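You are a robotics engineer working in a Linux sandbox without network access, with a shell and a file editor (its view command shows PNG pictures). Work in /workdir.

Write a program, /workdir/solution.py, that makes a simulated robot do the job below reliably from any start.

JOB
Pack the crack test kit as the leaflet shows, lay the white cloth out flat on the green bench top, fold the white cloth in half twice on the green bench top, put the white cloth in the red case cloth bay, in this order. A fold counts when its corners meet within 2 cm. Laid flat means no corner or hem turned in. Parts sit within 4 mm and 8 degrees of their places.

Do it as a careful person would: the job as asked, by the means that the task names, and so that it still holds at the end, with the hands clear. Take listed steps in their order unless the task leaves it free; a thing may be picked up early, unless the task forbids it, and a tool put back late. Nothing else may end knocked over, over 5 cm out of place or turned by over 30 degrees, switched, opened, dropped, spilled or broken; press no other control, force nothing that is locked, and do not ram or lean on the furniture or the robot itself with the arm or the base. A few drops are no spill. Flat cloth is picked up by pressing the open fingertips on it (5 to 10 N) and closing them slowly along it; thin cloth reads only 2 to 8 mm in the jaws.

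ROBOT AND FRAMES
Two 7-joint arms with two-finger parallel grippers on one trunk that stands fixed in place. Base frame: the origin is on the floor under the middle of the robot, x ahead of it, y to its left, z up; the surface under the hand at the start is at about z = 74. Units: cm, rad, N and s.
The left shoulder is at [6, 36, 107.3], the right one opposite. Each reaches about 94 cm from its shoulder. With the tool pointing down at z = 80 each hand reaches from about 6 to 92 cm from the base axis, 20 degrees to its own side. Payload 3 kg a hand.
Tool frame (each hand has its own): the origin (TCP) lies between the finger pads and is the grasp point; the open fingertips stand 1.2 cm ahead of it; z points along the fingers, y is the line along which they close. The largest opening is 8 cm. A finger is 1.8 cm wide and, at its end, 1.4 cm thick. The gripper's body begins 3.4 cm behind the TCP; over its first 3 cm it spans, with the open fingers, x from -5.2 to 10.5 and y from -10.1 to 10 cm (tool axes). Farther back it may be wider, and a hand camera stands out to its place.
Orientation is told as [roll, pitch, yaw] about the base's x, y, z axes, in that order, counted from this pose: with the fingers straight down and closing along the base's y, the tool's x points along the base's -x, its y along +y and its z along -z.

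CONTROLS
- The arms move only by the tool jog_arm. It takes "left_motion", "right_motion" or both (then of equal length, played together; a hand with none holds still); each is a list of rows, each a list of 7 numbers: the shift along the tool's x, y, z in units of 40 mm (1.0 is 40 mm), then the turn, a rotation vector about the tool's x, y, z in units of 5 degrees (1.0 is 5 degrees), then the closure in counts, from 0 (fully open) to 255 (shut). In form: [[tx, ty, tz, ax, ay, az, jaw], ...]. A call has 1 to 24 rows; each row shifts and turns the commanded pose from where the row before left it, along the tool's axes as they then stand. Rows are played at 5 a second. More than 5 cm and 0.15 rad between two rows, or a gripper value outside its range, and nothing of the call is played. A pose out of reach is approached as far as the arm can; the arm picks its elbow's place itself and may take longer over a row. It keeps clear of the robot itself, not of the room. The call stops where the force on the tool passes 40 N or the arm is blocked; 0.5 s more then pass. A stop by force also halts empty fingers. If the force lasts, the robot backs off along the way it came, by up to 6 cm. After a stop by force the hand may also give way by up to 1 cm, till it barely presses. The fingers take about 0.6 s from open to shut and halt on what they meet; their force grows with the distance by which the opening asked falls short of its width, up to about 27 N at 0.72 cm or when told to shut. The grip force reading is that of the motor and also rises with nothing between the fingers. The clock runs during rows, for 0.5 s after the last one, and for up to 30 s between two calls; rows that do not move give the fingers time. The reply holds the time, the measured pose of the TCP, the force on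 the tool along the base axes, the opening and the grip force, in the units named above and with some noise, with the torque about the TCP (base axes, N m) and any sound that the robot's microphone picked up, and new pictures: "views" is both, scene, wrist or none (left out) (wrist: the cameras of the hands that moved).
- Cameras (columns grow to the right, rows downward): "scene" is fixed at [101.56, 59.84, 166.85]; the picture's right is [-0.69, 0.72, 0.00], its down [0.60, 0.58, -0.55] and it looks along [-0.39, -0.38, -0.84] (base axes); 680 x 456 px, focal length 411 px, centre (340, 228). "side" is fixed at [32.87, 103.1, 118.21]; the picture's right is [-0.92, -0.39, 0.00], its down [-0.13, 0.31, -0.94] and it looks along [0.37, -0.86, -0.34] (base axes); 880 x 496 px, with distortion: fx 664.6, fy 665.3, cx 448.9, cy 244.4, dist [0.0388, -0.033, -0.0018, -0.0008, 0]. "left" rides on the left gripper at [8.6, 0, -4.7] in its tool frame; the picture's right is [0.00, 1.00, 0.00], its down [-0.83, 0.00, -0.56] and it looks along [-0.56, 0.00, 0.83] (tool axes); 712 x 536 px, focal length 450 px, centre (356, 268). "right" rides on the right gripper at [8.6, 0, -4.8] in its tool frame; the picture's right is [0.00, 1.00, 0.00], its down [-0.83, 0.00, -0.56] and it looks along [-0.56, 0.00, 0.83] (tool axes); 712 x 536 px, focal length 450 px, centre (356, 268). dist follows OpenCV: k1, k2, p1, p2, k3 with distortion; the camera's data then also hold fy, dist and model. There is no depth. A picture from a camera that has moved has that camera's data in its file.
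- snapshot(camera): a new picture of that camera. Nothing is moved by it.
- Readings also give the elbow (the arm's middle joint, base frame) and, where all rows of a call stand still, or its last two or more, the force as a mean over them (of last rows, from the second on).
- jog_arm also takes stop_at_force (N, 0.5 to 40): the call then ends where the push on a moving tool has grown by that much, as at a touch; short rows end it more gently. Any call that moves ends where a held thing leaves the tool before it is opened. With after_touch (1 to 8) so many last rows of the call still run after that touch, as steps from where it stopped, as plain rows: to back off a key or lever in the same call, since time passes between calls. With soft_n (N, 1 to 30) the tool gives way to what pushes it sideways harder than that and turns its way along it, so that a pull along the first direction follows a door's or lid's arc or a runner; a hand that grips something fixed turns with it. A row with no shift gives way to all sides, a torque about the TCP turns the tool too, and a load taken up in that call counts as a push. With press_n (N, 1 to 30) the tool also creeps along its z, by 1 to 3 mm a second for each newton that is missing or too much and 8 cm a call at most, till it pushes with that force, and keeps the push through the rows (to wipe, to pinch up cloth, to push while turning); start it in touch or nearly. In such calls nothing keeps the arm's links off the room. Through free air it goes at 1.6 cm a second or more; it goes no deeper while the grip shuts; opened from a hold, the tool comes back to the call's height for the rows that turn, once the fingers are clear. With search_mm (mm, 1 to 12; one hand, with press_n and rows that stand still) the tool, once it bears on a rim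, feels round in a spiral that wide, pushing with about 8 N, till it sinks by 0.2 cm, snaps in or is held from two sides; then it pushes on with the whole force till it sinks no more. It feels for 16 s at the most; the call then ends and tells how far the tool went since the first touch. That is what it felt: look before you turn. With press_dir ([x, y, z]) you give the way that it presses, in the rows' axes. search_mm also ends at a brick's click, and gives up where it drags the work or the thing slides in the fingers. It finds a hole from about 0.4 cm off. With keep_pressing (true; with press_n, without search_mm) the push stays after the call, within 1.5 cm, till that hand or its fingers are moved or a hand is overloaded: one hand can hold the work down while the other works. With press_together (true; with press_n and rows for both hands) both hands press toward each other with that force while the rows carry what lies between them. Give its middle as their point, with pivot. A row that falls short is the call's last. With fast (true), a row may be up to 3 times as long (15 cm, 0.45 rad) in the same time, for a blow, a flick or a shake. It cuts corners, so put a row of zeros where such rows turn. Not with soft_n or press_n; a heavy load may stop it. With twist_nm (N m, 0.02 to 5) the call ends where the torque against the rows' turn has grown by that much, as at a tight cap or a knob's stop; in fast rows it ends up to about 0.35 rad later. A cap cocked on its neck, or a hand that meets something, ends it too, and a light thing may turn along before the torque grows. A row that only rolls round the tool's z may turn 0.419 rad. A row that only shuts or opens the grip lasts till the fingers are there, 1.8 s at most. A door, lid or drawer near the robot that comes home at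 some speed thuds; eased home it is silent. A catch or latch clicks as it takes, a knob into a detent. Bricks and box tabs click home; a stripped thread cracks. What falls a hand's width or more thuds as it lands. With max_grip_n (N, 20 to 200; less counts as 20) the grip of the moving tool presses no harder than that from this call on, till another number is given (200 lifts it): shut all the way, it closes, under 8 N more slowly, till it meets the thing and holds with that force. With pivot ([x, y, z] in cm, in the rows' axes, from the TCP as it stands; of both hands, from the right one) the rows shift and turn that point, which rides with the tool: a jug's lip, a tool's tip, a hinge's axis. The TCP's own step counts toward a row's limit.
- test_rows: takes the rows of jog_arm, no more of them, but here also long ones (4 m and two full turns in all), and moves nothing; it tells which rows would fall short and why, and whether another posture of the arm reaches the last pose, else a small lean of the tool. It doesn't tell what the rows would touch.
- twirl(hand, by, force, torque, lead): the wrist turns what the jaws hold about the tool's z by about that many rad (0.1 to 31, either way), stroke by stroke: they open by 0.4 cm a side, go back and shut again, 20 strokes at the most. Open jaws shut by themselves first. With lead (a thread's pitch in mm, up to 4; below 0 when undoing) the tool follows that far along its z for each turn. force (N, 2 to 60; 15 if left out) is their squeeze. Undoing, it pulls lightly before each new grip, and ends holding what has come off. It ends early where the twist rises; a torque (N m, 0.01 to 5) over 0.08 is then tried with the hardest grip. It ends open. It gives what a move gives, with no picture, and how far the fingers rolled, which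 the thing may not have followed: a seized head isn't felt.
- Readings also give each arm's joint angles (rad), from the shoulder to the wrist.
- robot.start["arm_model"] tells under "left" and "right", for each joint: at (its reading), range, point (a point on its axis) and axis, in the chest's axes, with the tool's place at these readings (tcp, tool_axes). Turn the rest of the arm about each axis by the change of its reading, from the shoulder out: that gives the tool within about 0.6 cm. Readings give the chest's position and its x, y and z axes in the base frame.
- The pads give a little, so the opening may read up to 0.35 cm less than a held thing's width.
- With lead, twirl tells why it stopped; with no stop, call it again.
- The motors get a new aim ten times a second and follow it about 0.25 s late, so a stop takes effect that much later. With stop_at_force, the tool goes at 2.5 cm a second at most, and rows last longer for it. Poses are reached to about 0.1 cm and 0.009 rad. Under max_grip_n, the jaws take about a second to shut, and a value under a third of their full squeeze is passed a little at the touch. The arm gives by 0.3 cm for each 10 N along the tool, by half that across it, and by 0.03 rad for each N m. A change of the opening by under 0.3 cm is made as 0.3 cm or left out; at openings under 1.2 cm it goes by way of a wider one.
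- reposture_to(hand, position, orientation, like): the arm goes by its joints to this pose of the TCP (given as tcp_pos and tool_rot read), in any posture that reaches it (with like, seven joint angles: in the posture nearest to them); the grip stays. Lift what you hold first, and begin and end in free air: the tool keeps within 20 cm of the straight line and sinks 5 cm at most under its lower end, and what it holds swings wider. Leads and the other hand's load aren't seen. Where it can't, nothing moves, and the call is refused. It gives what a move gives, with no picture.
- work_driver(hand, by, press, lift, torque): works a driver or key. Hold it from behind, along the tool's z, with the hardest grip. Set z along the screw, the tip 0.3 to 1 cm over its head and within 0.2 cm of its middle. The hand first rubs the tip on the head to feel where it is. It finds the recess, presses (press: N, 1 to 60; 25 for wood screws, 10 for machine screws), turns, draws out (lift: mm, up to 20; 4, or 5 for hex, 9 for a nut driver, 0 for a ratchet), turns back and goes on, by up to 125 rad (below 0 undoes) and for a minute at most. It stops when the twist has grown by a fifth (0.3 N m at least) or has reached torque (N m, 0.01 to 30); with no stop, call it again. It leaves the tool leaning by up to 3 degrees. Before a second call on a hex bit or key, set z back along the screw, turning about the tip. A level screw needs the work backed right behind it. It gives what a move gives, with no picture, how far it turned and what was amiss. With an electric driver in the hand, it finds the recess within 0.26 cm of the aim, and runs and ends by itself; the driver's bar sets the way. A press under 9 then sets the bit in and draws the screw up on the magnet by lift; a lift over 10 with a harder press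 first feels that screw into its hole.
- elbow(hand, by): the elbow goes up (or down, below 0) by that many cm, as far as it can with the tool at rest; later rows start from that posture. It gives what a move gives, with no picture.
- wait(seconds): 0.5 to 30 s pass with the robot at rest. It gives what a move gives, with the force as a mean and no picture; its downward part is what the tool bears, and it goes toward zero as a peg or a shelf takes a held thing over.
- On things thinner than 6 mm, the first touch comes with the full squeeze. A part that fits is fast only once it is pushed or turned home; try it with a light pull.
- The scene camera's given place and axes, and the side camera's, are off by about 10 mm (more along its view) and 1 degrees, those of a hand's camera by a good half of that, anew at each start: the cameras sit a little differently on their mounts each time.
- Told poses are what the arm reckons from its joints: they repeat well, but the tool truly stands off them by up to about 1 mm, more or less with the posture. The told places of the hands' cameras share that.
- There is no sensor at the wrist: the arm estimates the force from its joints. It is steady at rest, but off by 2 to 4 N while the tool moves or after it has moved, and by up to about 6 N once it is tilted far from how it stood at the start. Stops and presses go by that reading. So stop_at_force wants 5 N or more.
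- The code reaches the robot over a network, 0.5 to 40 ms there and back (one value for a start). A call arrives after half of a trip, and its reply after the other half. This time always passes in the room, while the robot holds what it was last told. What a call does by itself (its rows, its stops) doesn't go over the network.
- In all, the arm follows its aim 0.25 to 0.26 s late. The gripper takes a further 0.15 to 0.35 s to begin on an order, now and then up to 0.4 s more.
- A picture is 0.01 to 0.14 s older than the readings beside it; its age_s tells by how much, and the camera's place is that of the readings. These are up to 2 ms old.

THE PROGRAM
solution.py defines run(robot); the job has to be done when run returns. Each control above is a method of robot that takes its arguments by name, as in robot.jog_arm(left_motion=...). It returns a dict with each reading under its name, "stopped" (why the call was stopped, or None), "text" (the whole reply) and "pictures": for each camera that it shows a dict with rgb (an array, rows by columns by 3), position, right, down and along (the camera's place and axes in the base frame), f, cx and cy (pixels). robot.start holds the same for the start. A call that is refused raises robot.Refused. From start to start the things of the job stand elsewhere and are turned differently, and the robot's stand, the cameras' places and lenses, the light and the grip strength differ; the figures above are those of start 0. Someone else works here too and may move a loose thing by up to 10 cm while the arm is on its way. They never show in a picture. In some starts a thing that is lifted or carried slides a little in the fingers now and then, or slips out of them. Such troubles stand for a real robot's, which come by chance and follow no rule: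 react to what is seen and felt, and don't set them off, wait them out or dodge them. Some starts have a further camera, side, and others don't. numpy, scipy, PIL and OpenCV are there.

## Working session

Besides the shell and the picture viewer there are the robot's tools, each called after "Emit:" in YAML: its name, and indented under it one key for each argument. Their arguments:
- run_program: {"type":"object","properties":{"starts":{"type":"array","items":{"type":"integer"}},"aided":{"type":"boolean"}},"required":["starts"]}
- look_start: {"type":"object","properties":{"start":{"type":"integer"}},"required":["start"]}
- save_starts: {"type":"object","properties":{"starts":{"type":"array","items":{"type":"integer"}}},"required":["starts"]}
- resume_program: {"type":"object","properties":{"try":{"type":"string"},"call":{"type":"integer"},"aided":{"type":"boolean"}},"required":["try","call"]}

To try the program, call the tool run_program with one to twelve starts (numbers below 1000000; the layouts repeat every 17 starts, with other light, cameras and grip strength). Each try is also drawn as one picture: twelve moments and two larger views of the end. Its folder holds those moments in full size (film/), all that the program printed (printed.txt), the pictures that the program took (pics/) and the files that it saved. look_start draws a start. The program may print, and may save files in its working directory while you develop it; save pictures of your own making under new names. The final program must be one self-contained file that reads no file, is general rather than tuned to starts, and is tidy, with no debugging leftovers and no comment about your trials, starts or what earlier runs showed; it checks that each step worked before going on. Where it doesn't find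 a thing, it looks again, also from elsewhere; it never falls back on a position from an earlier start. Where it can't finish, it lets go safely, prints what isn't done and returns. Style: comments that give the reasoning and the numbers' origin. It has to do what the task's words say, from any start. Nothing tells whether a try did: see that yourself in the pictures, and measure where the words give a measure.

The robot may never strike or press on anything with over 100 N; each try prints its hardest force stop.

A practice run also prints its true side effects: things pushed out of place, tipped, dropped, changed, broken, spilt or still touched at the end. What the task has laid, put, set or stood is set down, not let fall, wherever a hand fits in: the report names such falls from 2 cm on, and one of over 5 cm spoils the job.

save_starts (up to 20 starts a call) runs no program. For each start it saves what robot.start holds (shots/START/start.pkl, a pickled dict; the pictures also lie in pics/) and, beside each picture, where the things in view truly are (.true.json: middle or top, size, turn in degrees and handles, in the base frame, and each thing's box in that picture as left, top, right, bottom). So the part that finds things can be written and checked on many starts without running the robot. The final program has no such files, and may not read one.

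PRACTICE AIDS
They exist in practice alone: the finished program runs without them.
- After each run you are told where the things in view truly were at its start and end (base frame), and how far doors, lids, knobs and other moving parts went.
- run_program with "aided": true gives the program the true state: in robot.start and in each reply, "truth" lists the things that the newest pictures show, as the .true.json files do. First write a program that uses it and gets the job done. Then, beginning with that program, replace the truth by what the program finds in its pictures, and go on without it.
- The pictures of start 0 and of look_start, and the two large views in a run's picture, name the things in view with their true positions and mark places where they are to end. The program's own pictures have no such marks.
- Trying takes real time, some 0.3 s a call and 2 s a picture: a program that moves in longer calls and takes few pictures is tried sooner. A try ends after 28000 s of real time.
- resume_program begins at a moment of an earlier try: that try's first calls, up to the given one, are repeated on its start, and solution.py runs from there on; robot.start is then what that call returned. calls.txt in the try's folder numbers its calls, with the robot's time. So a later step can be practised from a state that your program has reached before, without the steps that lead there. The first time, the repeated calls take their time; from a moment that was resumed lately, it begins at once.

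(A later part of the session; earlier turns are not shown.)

```bash
cd /workdir && cat dev/m8_cloth.py
```

```text
# ---------------------------------------------------------------- handling the cloth

class Mishap(Exception):
    """The cloth has got away, or an arm was stopped while it held it."""


TOUCH_Z = BENCH_Z + FINGERTIP + 0.3
HOVER_Z = 88.0
# Where the right hand's camera looks for the cloth, from the case's middle.
CLOTH_VIEWS = [(4, -58), (4, -80), (4, -36), (22, -58)]


def see_cloth(w, hand="right", near=None, distance=50):
    """Looks where the cloth should be, then from other headings and places till all of it is seen."""
    low, high = (w.near_edge + 0.4, w.case.middle[1] - 98.5), (w.near_edge + 60.5, w.case.middle[1] + 10)
    views, places = [], [w.case.xy(offset) for offset in CLOTH_VIEWS]
    xy = places.pop(0) if near is None else near
    for yaw in (0.0, 0.7, -0.7, 0.0, 0.7, -0.7):
        views.append(w.look_at(hand, xy, distance, yaw))
        sheet = Sheet(views, low, high, BENCH_Z + 0.3, [w.case.footprint] + w.leaflet[:1])
        if sheet.whole:
            return sheet
        hand, distance, xy = "right", 50, sheet.middle if sheet.found or not places else places.pop(0)
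    raise Unfinished("the cloth is not to be seen")


def leaned(pose, toward):
    """The pose with the fingers swung toward a level vector, by its length in rad."""
    axes = Rotation.from_rotvec(np.cross(at(toward, 0), UP)).as_matrix() @ pose.axes
    roll, pitch, yaw = Rotation.from_matrix(axes @ TOOL_DOWN).as_euler("xyz")
    return pose.but(yaw=pose.yaw + wrap(yaw - pose.yaw), tilt=-pitch, roll=roll)


def within_reach(hand, pose):
    """The pose with the fingers swung outward where the arm is too short, and inward where it is too close."""
    outward = unit(pose.p[:2] - SHOULDER[hand][:2])
    options = [leaned(pose, outward * lean) for lean in sorted(np.arange(-0.7, 0.46, 0.05), key=abs)]
    return options[np.argmax(np.minimum(Postures(hand, options).elbow_spare, 0.5))]


def level_reach(hand, pose):
    """The same by tilting as far as that will do, so that both fingertips stay equally high."""
    options = [pose.but(tilt=pose.tilt + tilt) for tilt in np.arange(0, 0.46, 0.05)]
    return within_reach(hand, options[np.argmax(np.minimum(Postures(hand, options).elbow_spare, 0.7))])


def facing(middle, z, span, angle=0.0, lean=0.0, splay=0.0, turns=(0.0, 0.0), reach=within_reach):
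    """Both hands shut, span apart and facing each other, the fingers closing along the heading angle.
    They lean toward that heading, are splayed so that the wrists stand apart, and turned each by its own."""
    poses = {}
    for hand, side, turn in zip(HANDS, (1, -1), turns):
        pose = Pose(at(middle + side * span / 2 * left_of(heading(angle)), z), angle - side * math.pi / 2 + turn, splay, gap=0.0)
        poses[hand] = reach(hand, leaned(pose, lean * heading(angle)))
    return poses


def opened(poses, gap):
    return {hand: pose.but(gap=gap) for hand, pose in poses.items()}


def shifted(poses, by):
    return {hand: pose.moved(np.array(by)) for hand, pose in poses.items()}


def paths(stations):
    return {hand: [poses[hand] for poses in stations] for hand in stations[0]}


def carry(w, stations, step, **options):
    """Takes the hands that hold the cloth through these poses."""
    stopped = w.arms.play(paths(stations), step=step, **options)
    if (stopped and "stop_at_force" not in options) or min(map(w.arms.width, stations[0])) < 0.05:
        raise Mishap(stopped)
    return stopped


def close_up(w, view, xy, z=BENCH_Z + 0.2):
    """The cloth within 7 cm of xy."""
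    return Sheet([view], np.maximum(xy - 7, (w.near_edge + 0.3, -999)), xy + 7, z)


def hover(w, sheet, poses):
    """Brings the hands over these poses. Returns what each sees of the cloth under it, or None where
    one was stopped or the cloth has been moved since it was seen."""
    for hand in HANDS:
        if hand not in poses or w.arms.twist(hand) > 1.0:
            w.park(hand)
    for hand in reversed(HANDS):
        if hand in poses and w.travel(hand, poses[hand].at_height(HOVER_Z)):
            return None
    seen, spots = {}, sheet.inner_spots(1.0)
    for hand, pose in poses.items():
        view, near = w.look(hand), spots[np.linalg.norm(spots - pose.p[:2], axis=1) < 18]
        if view.read(view.project(np.c_[near, np.full(len(near), BENCH_Z + 0.3)]), "bench").sum() > 12:
            return None
        seen[hand] = close_up(w, view, pose.p[:2])
    return seen


def press(w, poses, force):
    """Sets the fingertips on the cloth. The push takes about 2 s to build up; before that the pads slide."""
    arms = w.arms
    if arms.play({hand: [pose.moved(UP * 2.4)] for hand, pose in poses.items()}):
        return False
    arms.play({hand: [pose.moved(UP * 0.6)] for hand, pose in poses.items()}, step=0.7)
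    return not arms.play({hand: [arms.aim[hand]] * 13 for hand in poses}, press_n=force)


def withdraw(w, hands):
    w.arms.play({hand: [w.arms.aim[hand].at_height(max(w.arms.aim[hand].p[2], HOVER_Z))] for hand in hands})


def slide(w, sheet, hand, pose, shift, turn):
    """Slides the cloth under the fingertips. It grips itself better than the bench, so its layers keep together."""
    if hover(w, sheet, {hand: pose}) and press(w, {hand: pose}, 6):
        start = w.arms.aim[hand]
        w.arms.move(hand, start.but(p=start.p + at(shift, 0), yaw=start.yaw + turn), step=1.0, turn=0.1, press_n=6)
    withdraw(w, [hand])


def unpinch(w, poses, shift=np.zeros(3)):
    """Sets pinched cloth down and opens the fingers while they press on it, which draws the pleat flat."""
    arms = w.arms
    arms.play({hand: [pose.moved(UP * 0.2).but(gap=0.0)] for hand, pose in poses.items()}, step=0.7)
    start = {hand: arms.aim[hand] for hand in poses}
    arms.play({hand: [start[hand].moved(share * shift).but(gap=share * pose.gap) for share in (0, 0, 0, 0, 0, 0, 0.4, 0.6, 0.8, 1, 1, 1)]
               for hand, pose in poses.items()}, press_n=6)
    withdraw(w, poses)


def pinch(w, poses, force):
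    """Pinches up the cloth, with one hand or both. Returns the hands that missed it; if any did, it is left lying."""
    arms = w.arms
    if not press(w, poses, force):
        withdraw(w, poses)
        return list(poses)
    last = [1.4] if VAR["two stage"] else [0.0, 0.0]
    for _ in range(3):
        # A pleat that buckles between the pads reads as a thing that left them, which ends the call.
        gaps = list(np.arange(max(arms.aim[hand].gap for hand in poses) - 0.5, 1.7, -1.0)) + last
        stopped = arms.play({hand: [arms.aim[hand].but(gap=min(gap, arms.aim[hand].gap)) for gap in gaps] for hand in poses}, press_n=force)
        if not stopped or "40 N" in stopped:
            break
        for hand in poses:
            arms.aim[hand] = arms.aim[hand].but(gap=arms.width(hand))
    if VAR["two stage"]:
        arms.play({hand: [arms.aim[hand].moved(UP * (0.2 + 0.035 * force)).but(gap=gap) for gap in (arms.aim[hand].gap, 0.0, 0.0)] for hand in poses})
    arms.play({hand: [arms.aim[hand].at_height(TOUCH_Z + 2.3).but(gap=0.0)] for hand in poses}, step=1.0)
    missed = [hand for hand in poses if arms.width(hand) < 0.08]
    if missed:
        unpinch(w, poses)
    return missed


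def drop_over_bench(w):
    """After a mishap: what still hangs in a hand is brought over the bench and laid down drawn out."""
    arms, middle = w.arms, np.array([w.near_edge + 12, w.case.middle[1] - 50])
    holding = [hand for hand in HANDS if arms.width(hand) > 0.05 and arms.aim[hand].gap == 0]
    for hand in HANDS:
        if hand not in holding:
            arms.set_gap(hand, 8.0)
            w.park(hand)
    if len(holding) == 2:
        span = np.linalg.norm(arms.aim["left"].p - arms.aim["right"].p)
        stations = [facing(middle, 114, span), facing(middle + [22, 0], TOUCH_Z + 2, span)]
    else:
        stations = [{hand: within_reach(hand, arms.aim[hand].but(p=at(xy, z), tilt=0.0, roll=0.0)) for hand in holding}
                    for xy, z in ((arms.aim[holding[0]].p, 114), (middle, 120), (middle + [22, 8], TOUCH_Z + 2))] if holding else []
    if holding:
        arms.play(paths(stations), step=2.0)
        arms.play({hand: [arms.aim[hand].but(gap=8.0)] for hand in holding})
        withdraw(w, holding)


# ---------------------------------------------------------------- laying it flat

def corner_pinch(corner, partner, diagonal):
    """The pinch on a corner, facing the other corner. It closes along the diagonal or along the side hem;
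    a corner that will not buckle one way does so the other. The outer pad stands on the very corner."""
    shared, side = sorted(corner.legs, key=lambda leg: -leg @ (partner.xy - corner.xy))
    inward = unit(side + shared) if diagonal else side
    across = left_of(inward) * np.sign(left_of(inward) @ shared)
    return Pose(at(corner.xy + (2.8 * inward if diagonal else 2.4 * inward + 1.1 * across), TOUCH_Z), bearing_of(across), gap=3.0)


def usable(w, hand, poses, spare, room):
    postures = Postures(hand, poses)
    return (postures.spare > spare) & (postures.clearance(w.obstacles()) > room)


def slid(xy, centre, shift, turn):
    return centre + shift + (xy - centre) @ turn_z(turn)[:2, :2].T


def plan_pinches(w, sheet, pair, diagonal):
    """The least slide of the cloth after which the hands can pinch this pair of corners, left and right.
    Returns (cost, shift, turn, the pinches as the cloth now lies), or None."""
    line = bearing_of(pair[0].xy - pair[1].xy) - math.pi / 2
    pinches = {hand: corner_pinch(corner, partner, diagonal[hand]) for hand, corner, partner in zip(HANDS, pair, pair[::-1])}
    spots, moves = sheet.inner_spots(0.3)[::5], []
    for turn in np.arange(-4, 5) * 0.35:
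        # Hands on a line more than 0.9 rad from the shoulders' line would cross the arms.
        if abs(wrap(line + turn)) < 0.9:
            shifts = lattice(np.arange(-30, 31, 2.0), np.arange(-36, 45, 2.0))
            places = slid(spots, sheet.middle, shifts[:, None], turn)
            on_bench = (places[..., 0] > w.near_edge) & (places[..., 0] < w.near_edge + 61) & (places[..., 1] > w.case.middle[1] - 99)
            places = np.concatenate([places, np.full(places.shape[:2] + (1,), BENCH_Z)], -1)
            free = np.min([column.distance(places).min(1) for column in [w.case.footprint] + w.leaflet[:1]], axis=0) > 2
            moves += [(np.linalg.norm(shift) + 30 * abs(turn), shift, turn) for shift, fine in zip(shifts, free & (on_bench.mean(1) > 0.9))
                      if fine or not (turn or shift.any())]
    moves.sort(key=lambda move: move[0])
    for first in range(0, len(moves), 200):
        some = moves[first:first + 200]
        # A slide aims well inside the limits, since it is not exact.
        slack, fine = np.array([1.5 * (cost > 0) for cost, _, _ in some]), True
        for hand, side in zip(HANDS, (1, -1)):
            pose = pinches[hand]
            poses = [pose.but(p=at(slid(pose.p[:2], sheet.middle, shift, turn), TOUCH_Z), yaw=wrap(pose.yaw + turn + side * math.pi / 2) - side * math.pi / 2)
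                     for _, shift, turn in some]
            fine &= usable(w, hand, poses, 0.5 + slack, 0.5 + slack * 0.5) & (np.array([q.p[0] for q in poses]) > w.near_edge + 3 + slack)
        if fine.any():
            return (*some[fine.argmax()], pinches)
    return None


def plan_lift(w, sheet, shunned, diagonal):
    """Chooses two corners that seem to share a hem; those near the shunned spots have been tried in vain."""
    corners, pairs = sheet.corners()[:6], []
    for a in corners:
        for b in corners:
            line = b.xy - a.xy
            astray = sum(1 - max(leg @ unit(line) * way for leg in corner.legs) for corner, way in ((a, 1), (b, -1)))
            if 14 < np.linalg.norm(line) < CLOTH_SIDE + 1.5 and line[1] < 0.5 * np.linalg.norm(line):
                vain = sum(np.linalg.norm(corner.xy - xy) < 3 for corner in (a, b) for xy in shunned)
                pairs.append((a.doubt + b.doubt + 2 * astray + 0.3 * vain, (a, b)))
    best = None
    for doubt, pair in sorted(pairs, key=lambda option: option[0]):
        if best and doubt > best[0]:
            break
        plan = plan_pinches(w, sheet, pair, diagonal)
        if plan and (not best or doubt + 0.02 * plan[0] < best[0]):
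            best = (doubt + 0.02 * plan[0], *plan[1:])
    if not best:
        raise Unfinished("no two corners of the cloth can be got at")
    return best[1:]


def slide_whole(w, sheet, shift, turn):
    """Slides the cloth by a spot on its leading side, so that it is pulled rather than pushed."""
    spots = sheet.inner_spots(2.0)
    lead = sheet.middle + 10 * unit(shift) / (1 + 5 * abs(turn))
    spots, options = spots[np.argsort(np.linalg.norm(spots - lead, axis=1))[:60]], []
    for hand in HANDS:
        starts = [Pose(at(xy, TOUCH_Z), yaw, gap=7.0) for xy in spots for yaw in np.arange(-1.8, 1.81, 0.3)]
        ends = [q.but(p=at(slid(q.p[:2], sheet.middle, shift, turn), TOUCH_Z), yaw=q.yaw + turn) for q in starts]
        tips = np.array([[q.p[:2] + side * 4.2 * left_of(heading(q.yaw)) for side in (-1, 1)] for q in starts])
        fine = (sheet.read(sheet.depth, tips).min(1) > 1.5) & usable(w, hand, starts, 0.5, 0.5) & usable(w, hand, ends, 0.5, 0.5)
        options += [(np.linalg.norm(a.p[:2] - lead) + 2 * (hand == "left"), hand, a, b)
                    for a, b, ok in zip(starts, ends, fine) if ok and b.p[0] > w.near_edge + 6]
    if not options:
        raise Unfinished("no hand can slide the cloth")
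    _, hand, start, end = min(options, key=lambda option: option[0])
    slide(w, sheet, hand, start, (end.p - start.p)[:2], turn)


def laying_line(w, turns):
    """The y along which the cloth is laid: as far left as case and leaflet allow, for the left arm's reach."""
    ys = w.case.middle[1] + np.arange(-43, -56, -1.0)
    room = [Postures("left", [facing(np.array([w.near_edge + x, y]), TOUCH_Z, 35, turns=turns, reach=level_reach)["left"]
                              for x in (25, 31, 38)]).clearance(w.obstacles()).min() for y in ys]
    return ys[np.argmax(np.minimum(room, 1.4))]


def spread(w, diagonal):
    """Hangs the cloth by the two corners in front of the bench, draws the hem taut, and wipes the cloth
    over the bench's edge. A hem that touched down on the top first would stay tucked under."""
    turns = (diagonal["left"] * math.pi / 4, -diagonal["right"] * math.pi / 4)
    arms, edge, y = w.arms, w.near_edge, laying_line(w, turns)
    left, right = (arms.aim[hand].p[:2] for hand in HANDS)
    apart = np.linalg.norm(left - right)
    span = np.clip(apart, 29, 32)

    def held(x, z, span, **options):
        return facing(np.array([edge + x, y]), z, span, turns=turns, **options)

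    half_way = ((left + right) / 2 + [edge + 14, y]) / 2
    carry(w, [facing(half_way, 100, (span + apart) / 2, (bearing_of(left - right) - math.pi / 2) / 3, turns=turns),
              held(14, 114, span), held(-3.2, 114, span)], 3.0)
    for _ in range(2):
        if span < 32.3:
            carry(w, [held(-3.2, 114, CLOTH_SIDE - 1.5)], 0.4, stop_at_force=6)
            span = arms.aim["left"].p[1] - arms.aim["right"].p[1]
    span -= 0.7
    # The tips that stick out under the fingers would roll under if they touched while still moving on.
    last = opened(held(38, TOUCH_Z, span, reach=level_reach), 3.6)
    carry(w, [held(x, z, span) for x, z in ((-3.2, 114), (-3.2, 105), (11.5, 103), (24.5, 90))] + [opened(shifted(last, (-2, 0, 3.5)), 0.0)], 2.0)
    unpinch(w, shifted(last, (-2.4, 0, 0)), np.array([2.4, 0, 0]))
    return np.array([edge + 22, y])


def is_flat(sheet):
    short, _, blunt = sheet.misfit(0.0, CLOTH_SIDE, CLOTH_SIDE)
    return sheet.area > 0.965 * CLOTH_SIDE ** 2 and short < 1.2 and blunt < 1.2


def lay_flat(w):
    """Returns the cloth as seen lying flat."""
    near, shunned, diagonal = None, [], {"left": True, "right": False}
    for _ in range(12):
        sheet = see_cloth(w, near=near)
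        if is_flat(sheet):
            return sheet
        shift, turn, pinches = plan_lift(w, sheet, shunned, diagonal)
        near = sheet.middle + shift
        if turn or shift.any():
            slide_whole(w, sheet, shift, turn)
            continue
        pinches = {hand: pose.but(yaw=wrap(pose.yaw + side * math.pi / 2) - side * math.pi / 2) for (hand, pose), side in zip(pinches.items(), (1, -1))}
        if hover(w, sheet, pinches):
            missed = pinch(w, pinches, 7)
            for hand in missed:
                shunned.append(pinches[hand].p[:2])
                diagonal[hand] = not diagonal[hand]
            if not missed:
                near, shunned = spread(w, diagonal), []
    raise Unfinished("the cloth does not lie flat")


# ---------------------------------------------------------------- folding

def pinch_middle_line(w, sheet):
    """Pinches both ends of the flat cloth's middle line. Returns whether both hands hold it."""
    corners, angle = sheet.quad(0.0)
    near_left, near_right, far_right, far_left = corners
    ahead, inward = heading(angle), -left_of(heading(angle))
    spots = {"left": (near_left + far_left) / 2 + 1.6 * inward, "right": (near_right + far_right) / 2 - 1.6 * inward}
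    poses = {hand: level_reach(hand, Pose(at(spots[hand], TOUCH_Z), angle - side * math.pi / 2, gap=VAR["gap1"])) for hand, side in zip(HANDS, (1, -1))}
    seen = hover(w, sheet, poses)
    if not seen:
        return False
    # A stripe begins at the middle line, on the side away from the blue hem, and marks it better than the outline does.
    near, far = (sheet.read(sheet.blue, np.linspace(a, b, 40)[4:-4] + way * STRIPE / 2 * ahead).mean()
                 for a, b, way in ((near_left, near_right, 1), (far_left, far_right, -1)))
    for hand, side in zip(HANDS, (1, -1)):
        error = seen[hand].stripe(spots[hand] + 0.4 * side * inward, ahead) + math.copysign(STRIPE / 2, far - near)
        poses[hand] = poses[hand].moved(at(error * ahead, 0))
    return not pinch(w, poses, 12)


def fold_to_strip(w, sheet):
    """The cloth is lifted by its middle line, so that the halves hang with their corners together, and wiped
    over the bench's edge. Returns the strip as seen, its crease on the far side."""
    arms, edge, y = w.arms, w.near_edge, w.case.middle[1] - 45
    for _ in range(4):
        if pinch_middle_line(w, sheet):
            break
        sheet = see_cloth(w, near=sheet.middle)
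        if not is_flat(sheet):
            raise Mishap("the cloth no longer lies flat")
    else:
        raise Mishap("the first fold was not pinched")
    left, right = (arms.aim[hand].p[:2] for hand in HANDS)
    span = np.linalg.norm(left - right)
    # Fingers that point back let the cloth trail without a kink, and keep the wrists off the shoulders.
    end = min(28.0, 70.0 - edge)
    way = [facing(np.array([edge + x, y]), z, span, lean=-0.4)
           for x, z in ((-1.7, 95), (-1.7, 83), (3.8, 77.5), (18, 76.9), (end, 76.9), (end + 3, 77.2), (end + 5, 79.4))]
    carry(w, [facing((left + right) / 2, 95, span, bearing_of(left - right) - math.pi / 2), way[0]], 2.0)
    carry(w, way[1:5], 1.5)
    # The pinched ridge is let go and pushed over by the rear fingers.
    arms.play(paths([opened(poses, 2.6) for poses in (way[4], way[4], way[5], way[6])]), step=0.8)
    withdraw(w, HANDS)
    return see_cloth(w, near=np.array([edge + 20, y]), distance=42)


# In the second fold the hands stand 1.7 cm inside the strip's sides, splayed so that the wrists clear each other.
INSET = 1.7
SPAN = CLOTH_SIDE / 2 - 2 * INSET
SPLAY = 0.2


def over_strip(corner, angle, ahead, z, lean=0.0):
    """Both hands over the strip that runs from this near right corner toward the heading angle."""
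    middle = corner + ahead * heading(angle) + CLOTH_SIDE / 4 * left_of(heading(angle))
    return facing(middle, z, SPAN, angle, lean, SPLAY, reach=level_reach)


def folding_margin(w, corner, angle):
    """The least margin, in cm, for folding the strip that lies there: the arms' reach and room, and the bench's edge."""
    stations = paths([over_strip(corner, angle, ahead, z) for ahead, z in ((34, TOUCH_Z), (20, 86), (-3, 77))])
    margins = [corner[0] - CLOTH_SIDE / 2 * max(math.sin(angle), 0) - w.near_edge]
    for hand, poses in stations.items():
        postures = Postures(hand, poses)
        margins += [*postures.spare[:2], postures.elbow_spare[2] - 1, *postures.clearance(w.obstacles())]
    return min(margins) - 3 * (max(poses[0].tilt for poses in stations.values()) - SPLAY)


def folding_place(w):
    """Where the strip's near right corner is to lie, and its heading. Where the left arm is too short for
    a strip that points straight ahead, it points to the left."""
    options = [(np.array([w.near_edge + x, w.case.middle[1] - y]), angle) for angle in (0.0, 0.25, 0.5)
               for x in np.arange(2 + 18 * angle, 17, 2.0) for y in np.arange(47, 56, 2.0) + 28 * angle]
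    return max(options, key=lambda option: min(folding_margin(w, *option), 2.2) - option[1])


def pinch_far_end(w, sheet, angle):
    """Pinches both layers of the strip's far end. So near a free end the lower one buckles along.
    Returns whether both hands hold it."""
    ahead, right = heading(angle), -left_of(heading(angle))
    far_right, (depth, gap) = sheet.quad(angle)[0][2], VAR["end"][:2]
    poses = opened(over_strip(far_right, angle, -depth, TOUCH_Z), gap)
    seen = hover(w, sheet, poses)
    if not seen:
        return False
    sideways = seen["right"].edge(far_right - depth * ahead, right)
    for hand, pose in poses.items():
        poses[hand] = pose.moved(at(seen[hand].edge(pose.p[:2] + depth * ahead + (hand == "left") * right, ahead) * ahead + sideways * right, 0))
    return not pinch(w, poses, 10)


def fold_to_square(w, sheet):
    """The strip is turned to point away from the robot, and its far end is brought over to the near one.
    Returns the square as seen, the second crease on the far side and the first on the left."""
    arms, (place, wanted), angle = w.arms, folding_place(w), -math.pi / 2
    for _ in range(6):
        corners, angle = sheet.quad(angle)
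        middle = corners.mean(0)
        if abs(angle - wanted) > 0.12 or np.linalg.norm(corners[1] - place) > 3 or folding_margin(w, corners[1], angle) < min(0.3, folding_margin(w, place, wanted) - 0.7):
            goal = place + turn_z(wanted)[:2, :2] @ (CLOTH_SIDE / 2, np.linalg.norm(corners[0] + corners[3] - corners[1] - corners[2]) / 4)
            slide(w, sheet, "right", Pose(at(middle, TOUCH_Z), angle + math.pi / 2), goal - middle, wanted - angle)
            middle, angle = goal, wanted
        elif pinch_far_end(w, sheet, angle):
            break
        sheet = see_cloth(w, near=middle, distance=44)
    else:
        raise Mishap("the second fold was not pinched")
    # Pinching and lifting draw the strip on by about 2.3 cm, so the near end is looked for anew from above it.
    corner = corners[1] + 2.3 * heading(angle)
    carry(w, [over_strip(corner, angle, ahead, z) for ahead, z in ((28, 83), (22, 86), (15, 85), (8.5, 82))], 1.8)
    ahead, left = heading(angle), left_of(heading(angle))
    seen = {hand: close_up(w, w.look(hand), corner + across * left) for hand, across in zip(HANDS, (14, 2))}
    ends = {hand: -seen[hand].edge(corner + across * left, -ahead) for hand, across in zip(HANDS, (14, 2))}
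    corner = corner + ends["right"] * ahead
    corner = corner - seen["right"].edge(corner + 1.5 * ahead, -left) * left
    angle += np.clip((ends["right"] - ends["left"]) / 12, -0.05, 0.05)
    note("near end", corner, angle, ends)
    # The upper corners are laid 0.3 cm inward, since the way into the bay draws the top layer outward.
    corner, landing = corner + 0.3 * left, VAR["end"][2]
    carry(w, [over_strip(corner, angle, landing + back, z, 0.5) for back, z in ((4, 80.5), (2.4, 78.5), (0, 77.7))], 1.3)
    # The pinched end stays turned back, but springs up as the fingers part. They get behind it and comb
    # it over, 0.6 cm above the layers; the left hand passes higher, over the bulge of the first crease.
    arms.play({hand: [arms.aim[hand].but(gap=2.6)] * 2 for hand in HANDS})
    comb = [opened(over_strip(corner, angle, landing + back, z, lean), 8.0) for back, z, lean in ((0.4, 78, 0.25), (0.4, 76.7, 0), (-10, 76.7, 0))]
    for poses in comb[1:]:
        poses["left"] = poses["left"].moved(UP * 0.8)
    arms.play(paths(comb), step=0.8)
    withdraw(w, HANDS)
    return see_cloth(w, near=corner + CLOTH_SIDE / 4 * (ahead + left), distance=36)


# ---------------------------------------------------------------- into the bay

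def see_in_bay(w):
    views = [w.look_at("left", w.case.xy(Case.BAY), 36, yaw) for yaw in (0.0, -0.8)]
    return Sheet(views, w.case.middle - [21, 24], w.case.middle + [7.5, 21], Case.FLOOR + 0.7)


def put_in_bay(w, sheet):
    """Hanging from one point the square would fall into pleats. So it is turned with its second crease
    toward the case, taken by that crease and drawn low over the case's right wall."""
    arms, case, off = w.arms, w.case, VAR["off"]
    slant = max(off / 9.25 * 0.8, 0.08)
    way = [(-4.3 + off + (y - 11.6) * slant - 1.8 * min(1, (11.6 - y) / 14) * (off < 1), y, z) for y, z in ((-28, 78), (-20, 85), (-9, 85), (-2, 81.5), (5, 79), (11.6, 77.3))]
    before, ahead, angle = case.xy((max(way[0][0] - off, -11.5), -38)), case.yaw + math.pi / 2, 0.0
    for gap, inside in VAR["wall"] * 2:
        corners, angle = sheet.quad(angle)
        middle = corners.mean(0)
        if np.linalg.norm(middle - before) > 3 or abs(angle - ahead) > 0.15:
            slide(w, sheet, "right", Pose(at(middle, TOUCH_Z + 0.3), angle), before - middle, ahead - angle)
            sheet, angle = see_cloth(w, "left", before, 36), ahead
            note_cloth("turned")
            corners, angle = sheet.quad(angle)
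        # One finger stands on the bench as a wall; the other rolls the crease against it.
        crease = (corners[2] + corners[3]) / 2 - off * left_of(heading(angle))
        grasp = {"left": Pose(at(crease + (gap / 2 - inside) * heading(angle), TOUCH_Z + 0.3), angle - math.pi / 2, gap=gap)}
        if hover(w, sheet, grasp) and not pinch(w, grasp, 10):
            break
        sheet = see_cloth(w, "left", before, 36)
    else:
        raise Mishap("the crease was not pinched")
    carry(w, [{"left": Pose(at(case.xy((x, y)), z), case.yaw, gap=0.0)} for x, y, z in way], 1.2)
    arms.set_gap("left", 2.6)
    withdraw(w, ["left"])
    bay = case.xy(Case.BAY)
    for _ in range(3):
        sheet = see_in_bay(w)
        if not sheet.found:
            break
        if (np.abs((sheet.outline - bay) @ turn_z(case.yaw)[:2, :2]) < Case.BAY_HALF).all():
            return sheet
        note_cloth("dropped")
        corners, angle = sheet.quad(ahead)
        slide(w, sheet, "left", Pose(at(corners.mean(0), TOUCH_Z + 0.6), angle - math.pi / 2), bay - corners.mean(0), ahead - angle)
    raise Unfinished("the cloth does not lie within the bay")
```

```bash
cd /workdir; cat dev/t1.py dev/t_log.py dev/x_util.py
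```

```text
trace('calibrate', 'search_part', 'plan_transfer', 'find_in_fingers+', 'take', 'lower_into', 'transfer', 'is_there', 'find_again', 'Case.fitted', 'plan_lift', 'pinch', 'is_flat', 'Sheet.misfit', 'laying_line', 'slide+',
      'pinch_middle_line', 'pinch_far_end', 'folding_place', 'Sheet.edge', 'Sheet.stripe')
VAR = {}
def note(*a): LOG.note(*a)
def cl(tag):
    t = LOG.T.get('white cloth') or {}; c = np.array(t.get('own_corners', np.zeros((4, 3))))
    d = lambda i, j: np.linalg.norm(c[i, :2] - c[j, :2])
    m = {'flat': t.get('lies_open'), 'strip': '%.1f/%.1f' % (d(0, 3), d(1, 2))}.get(tag, '%.1f' % max(d(i, j) for i in range(4) for j in range(4)))
    LOG.note('CLOTH', tag, m, c.tolist(), t.get('lies_open'), t.get('top_z')); LOG.line += ' %s %s' % (tag, m)
note_cloth = cl
def choose(robot):
    import random
    r = random.Random(int(robot.start['pictures']['left']['rgb'].astype(np.int64).sum()))
    VAR.update({'two stage': r.random() < .4, 'gap1': r.choice([5.0, 6.0]), 'end': r.choice([(2.9, 3.6, 4.4), (2.9, 3.6, 4.4), (2.4, 3.0, 3.6)]), 'off': r.choice([0.5, 2.5]),
                'wall': r.choice([[(4.2, 3.4), (4.2, 3.4)], [(2.6, 2.0), (3.2, 2.6), (4.2, 3.4)]])})
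    LOG.note('VAR', VAR); LOG.line = '%d %.0f %.1f %.1f %.1f ' % (VAR['two stage'], VAR['gap1'], VAR['end'][0], VAR['off'], VAR['wall'][0][0])
@logged
def run(robot):
    LOG.cap = 640; choose(robot)
    w = Workplace(robot); w.survey(); LOG.note('mounts', w.cameras['left'].mount, w.cameras['right'].mount)
    pack(w); LOG.line += 'packed %d' % LOG.t
    for attempt in range(2):
        try:
            s = lay_flat(w); cl('flat')
            s = fold_to_strip(w, s); cl('strip'); s.misfit(0, 18.5, 37)
            s = fold_to_square(w, s); cl('square'); s.misfit(0, 18.5, 18.5)
            s = put_in_bay(w, s); cl('bay'); s.misfit(1.57, 18.5, 18.5)
            break
        except Mishap as m:
            LOG.note('MISHAP', m); LOG.line += ' MISHAP'; drop_over_bench(w)
    for h in HANDS: w.park(h)


import pickle, traceback
class Logged:
    """dev only: logs every call; truth goes to the log and is hidden from the program"""
    def __init__(s, robot):
        s._r = robot; s.start = robot.start; s.Refused = robot.Refused; s.log = []; s.notes = []; s.T = {}; s.t = 0; s.cap = 1e9; s.line = ''; s.add('start', {}, robot.start)
    def add(s, name, k, r):
        e = {a: b for a, b in r.items() if a != 'pictures'}
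        e['pictures'] = {c: {a: b for a, b in p.items() if a != 'rgb'} for c, p in (r.get('pictures') or {}).items()}
        s.log.append((name, k, e)); s.t = r.get('t', s.t)
        for t in r.get('truth') or []: s.T[t['name']] = t
        if r.get('stopped'): s.note('STOP', r['stopped'][:200])
    def note(s, *a):
        with np.printoptions(precision=2, suppress=True, linewidth=200):
            s.notes.append('[%d %.0fs] ' % (len(s.log) - 1, s.t) + ' '.join('%.2f' % v if isinstance(v, float) else str(v) for v in a))
    def __getattr__(s, name):
        def f(**k):
            if s.t > s.cap: raise RuntimeError('cap')
            r = getattr(s._r, name)(**k); s.add(name, k, r); return r
        return f
    def save(s):
        pickle.dump(s.log, open('log.pkl', 'wb')); open('notes.txt', 'w').write('\n'.join(s.notes) + '\n')

LOG = None
def short(v):
    if isinstance(v, Part): return '%s%s%s' % (v.kind.name, np.round(v.foot, 2).tolist(), ('y%.2f' % v.yaw if v.kind.half_length else '') + ('' if v.axes[2, 2] > .999 else ' up%s' % np.round(v.axes[:, 2], 2).tolist()))
    if isinstance(v, Pose): return 'P%s y%.2f t%.2f r%.2f g%.1f' % (np.round(v.p, 1).tolist(), v.yaw, v.tilt, v.roll, v.gap)
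    if isinstance(v, Case): return 'case%s %.3f' % (np.round(v.middle, 2).tolist(), v.yaw)
    if isinstance(v, Kind): return v.name
    if isinstance(v, (float, np.floating)): return '%.2f' % v
    if isinstance(v, np.ndarray): return str(np.round(v, 2).tolist()) if v.size <= 12 else 'arr'
    if isinstance(v, (tuple, list)): return '(' + ' '.join(short(a) for a in v[:6]) + ')'
    if isinstance(v, dict): return '{' + ' '.join('%s:%s' % (a, short(b)) for a, b in v.items()) + '}'
    if isinstance(v, (str, bool, int, np.bool_, np.integer)) or v is None: return str(v)
    return getattr(v, 'brief', '-')

def traced(f, name, args=False):
    def g(*a, **k):
        r = f(*a, **k); LOG.note(name, short([x for x in a if short(x) != '-']) if args else '', '->', short(r)); return r
    return g

def trace(*names):
    for n in names:
        args = n.endswith('+'); n = n.rstrip('+')
        if '.' in n:
            c, m = n.split('.'); setattr(globals()[c], m, traced(getattr(globals()[c], m), n, args))
        else: globals()[n] = traced(globals()[n], n, args)

def logged(go):
    def run(robot):
        global LOG
        LOG = Logged(robot)
        try: go(LOG)
        except Exception: LOG.note(traceback.format_exc()); LOG.line += ' ' + traceback.format_exc().strip().split('\n')[-1][:90]
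        finally: LOG.save(); print(LOG.line)
    return run

np.set_printoptions(precision=1, suppress=True, linewidth=200)
def truth(A, cam=None):
    if cam: LOG.snapshot(camera=cam)
    return np.array(LOG.T['white cloth']['own_corners'])
def say(A, tag, cam=None):
    c = truth(A, cam); t = LOG.T['white cloth']
    print(len(LOG.log) - 1, tag, 'w', A.width('left'), A.width('right'), 'g', round(A.reply['left_grip_force']), round(A.reply['right_grip_force']), ' '.join(x + str(v) for x, v in zip('ABCD', c)), t['lies_open'], t['top_z'], (A.reply['stopped'] or '')[:90]); return c
def bare(robot, cx, cy):
    w = Workplace(robot); w.case = Case(np.array([cx, cy]), 0.0); w.near_edge = cx - 21.3; w.unknown = []
    w.pockets = dict(zip(('white can', 'red can', 'blue can'), Case.CAN_POCKETS), **Case.SMALL_POCKETS)
    w.parts = {k.name: w.home(k) for k in KINDS}
    w.leaflet = [Column(w.case.xy((30, 4)), BENCH_Z + 26.5, (10.0, 22.0))]
    return w
def touch(w, poses, force):
    A = w.arms
    for h in reversed(HANDS):
        if h in poses and np.linalg.norm(A.aim[h].p[:2] - poses[h].p[:2]) > 6: w.travel(h, poses[h].at_height(HOVER_Z))
    A.play({h: [q.at_height(TOUCH_Z + 2.6)] for h, q in poses.items()})
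    A.play({h: [q.at_height(TOUCH_Z + 0.6)] for h, q in poses.items()}, step=0.7)
    A.play({h: [A.aim[h]] * 13 for h in poses}, press_n=force)
def shut(w, hands, force, to=0.0):
    A = w.arms
    for _ in range(3):
        g0 = max(A.aim[h].gap for h in hands); gaps = list(np.arange(g0 - 0.5, max(to, 1.2) + 0.2, -1.0)) + [to] * (2 if to == 0 else 1)
        s = A.play({h: [A.aim[h].but(gap=min(g, A.aim[h].gap)) for g in gaps] for h in hands}, press_n=force)
        if not s or '40 N' in s: return s
        for h in hands: A.aim[h] = A.aim[h].but(gap=A.width(h))
def unpinch(w, poses):
    A = w.arms
    A.play({h: [q.at_height(TOUCH_Z + .2).but(gap=0.0)] for h, q in poses.items()}, step=0.7)
    A.play({h: [A.aim[h].but(gap=s * q.gap) for s in (0, 0, 0, 0, 0, 0.5, 1)] for h, q in poses.items()}, press_n=7)
    A.play({h: [A.aim[h].at_height(79)] for h in poses})
def drag(w, hand, pose, shift, turn):
    A = w.arms; w.park(OTHER[hand]); touch(w, {hand: pose}, 6); s = A.aim[hand]
    A.move(hand, s.but(p=s.p + at(shift, 0), yaw=s.yaw + turn), step=1.0, turn=0.1, press_n=6); withdraw(w, [hand])
def align_strip(w, to):
    """A,B on top; A,D near. Turns the strip along x, crease on the left"""
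    A = w.arms; c = truth(A, 'right')[:, :2]; u = unit(c[1] + c[2] - c[0] - c[3]); mid = c.mean(0) + 9.25 * left_of(u); a = bearing_of(u)
    drag(w, 'right', Pose(at(mid, TOUCH_Z), a + math.pi / 2), to - mid, -a)
    w.look_at('right', to, 44, 0.0); return say(A, 'aligned', 'right')
def end_poses(c, far, d, gap, lean=0.0, z=TOUCH_Z, ins=(1.7, 1.7)):
    c = c[:, :2]; u = unit(c[1] + c[2] - c[0] - c[3]); v = left_of(u); way = 1 if far else -1
    pair = c[[1, 2]] if far else c[[0, 3]]
    end = pair.mean(0); mid = end + (18.5 - ins[0] + ins[1]) / 2 * v - way * d * u
    return {h: q.but(gap=gap) for h, q in facing(mid, z, 18.5 - sum(ins), bearing_of(u), -way * lean).items()}, mid, bearing_of(u)
```

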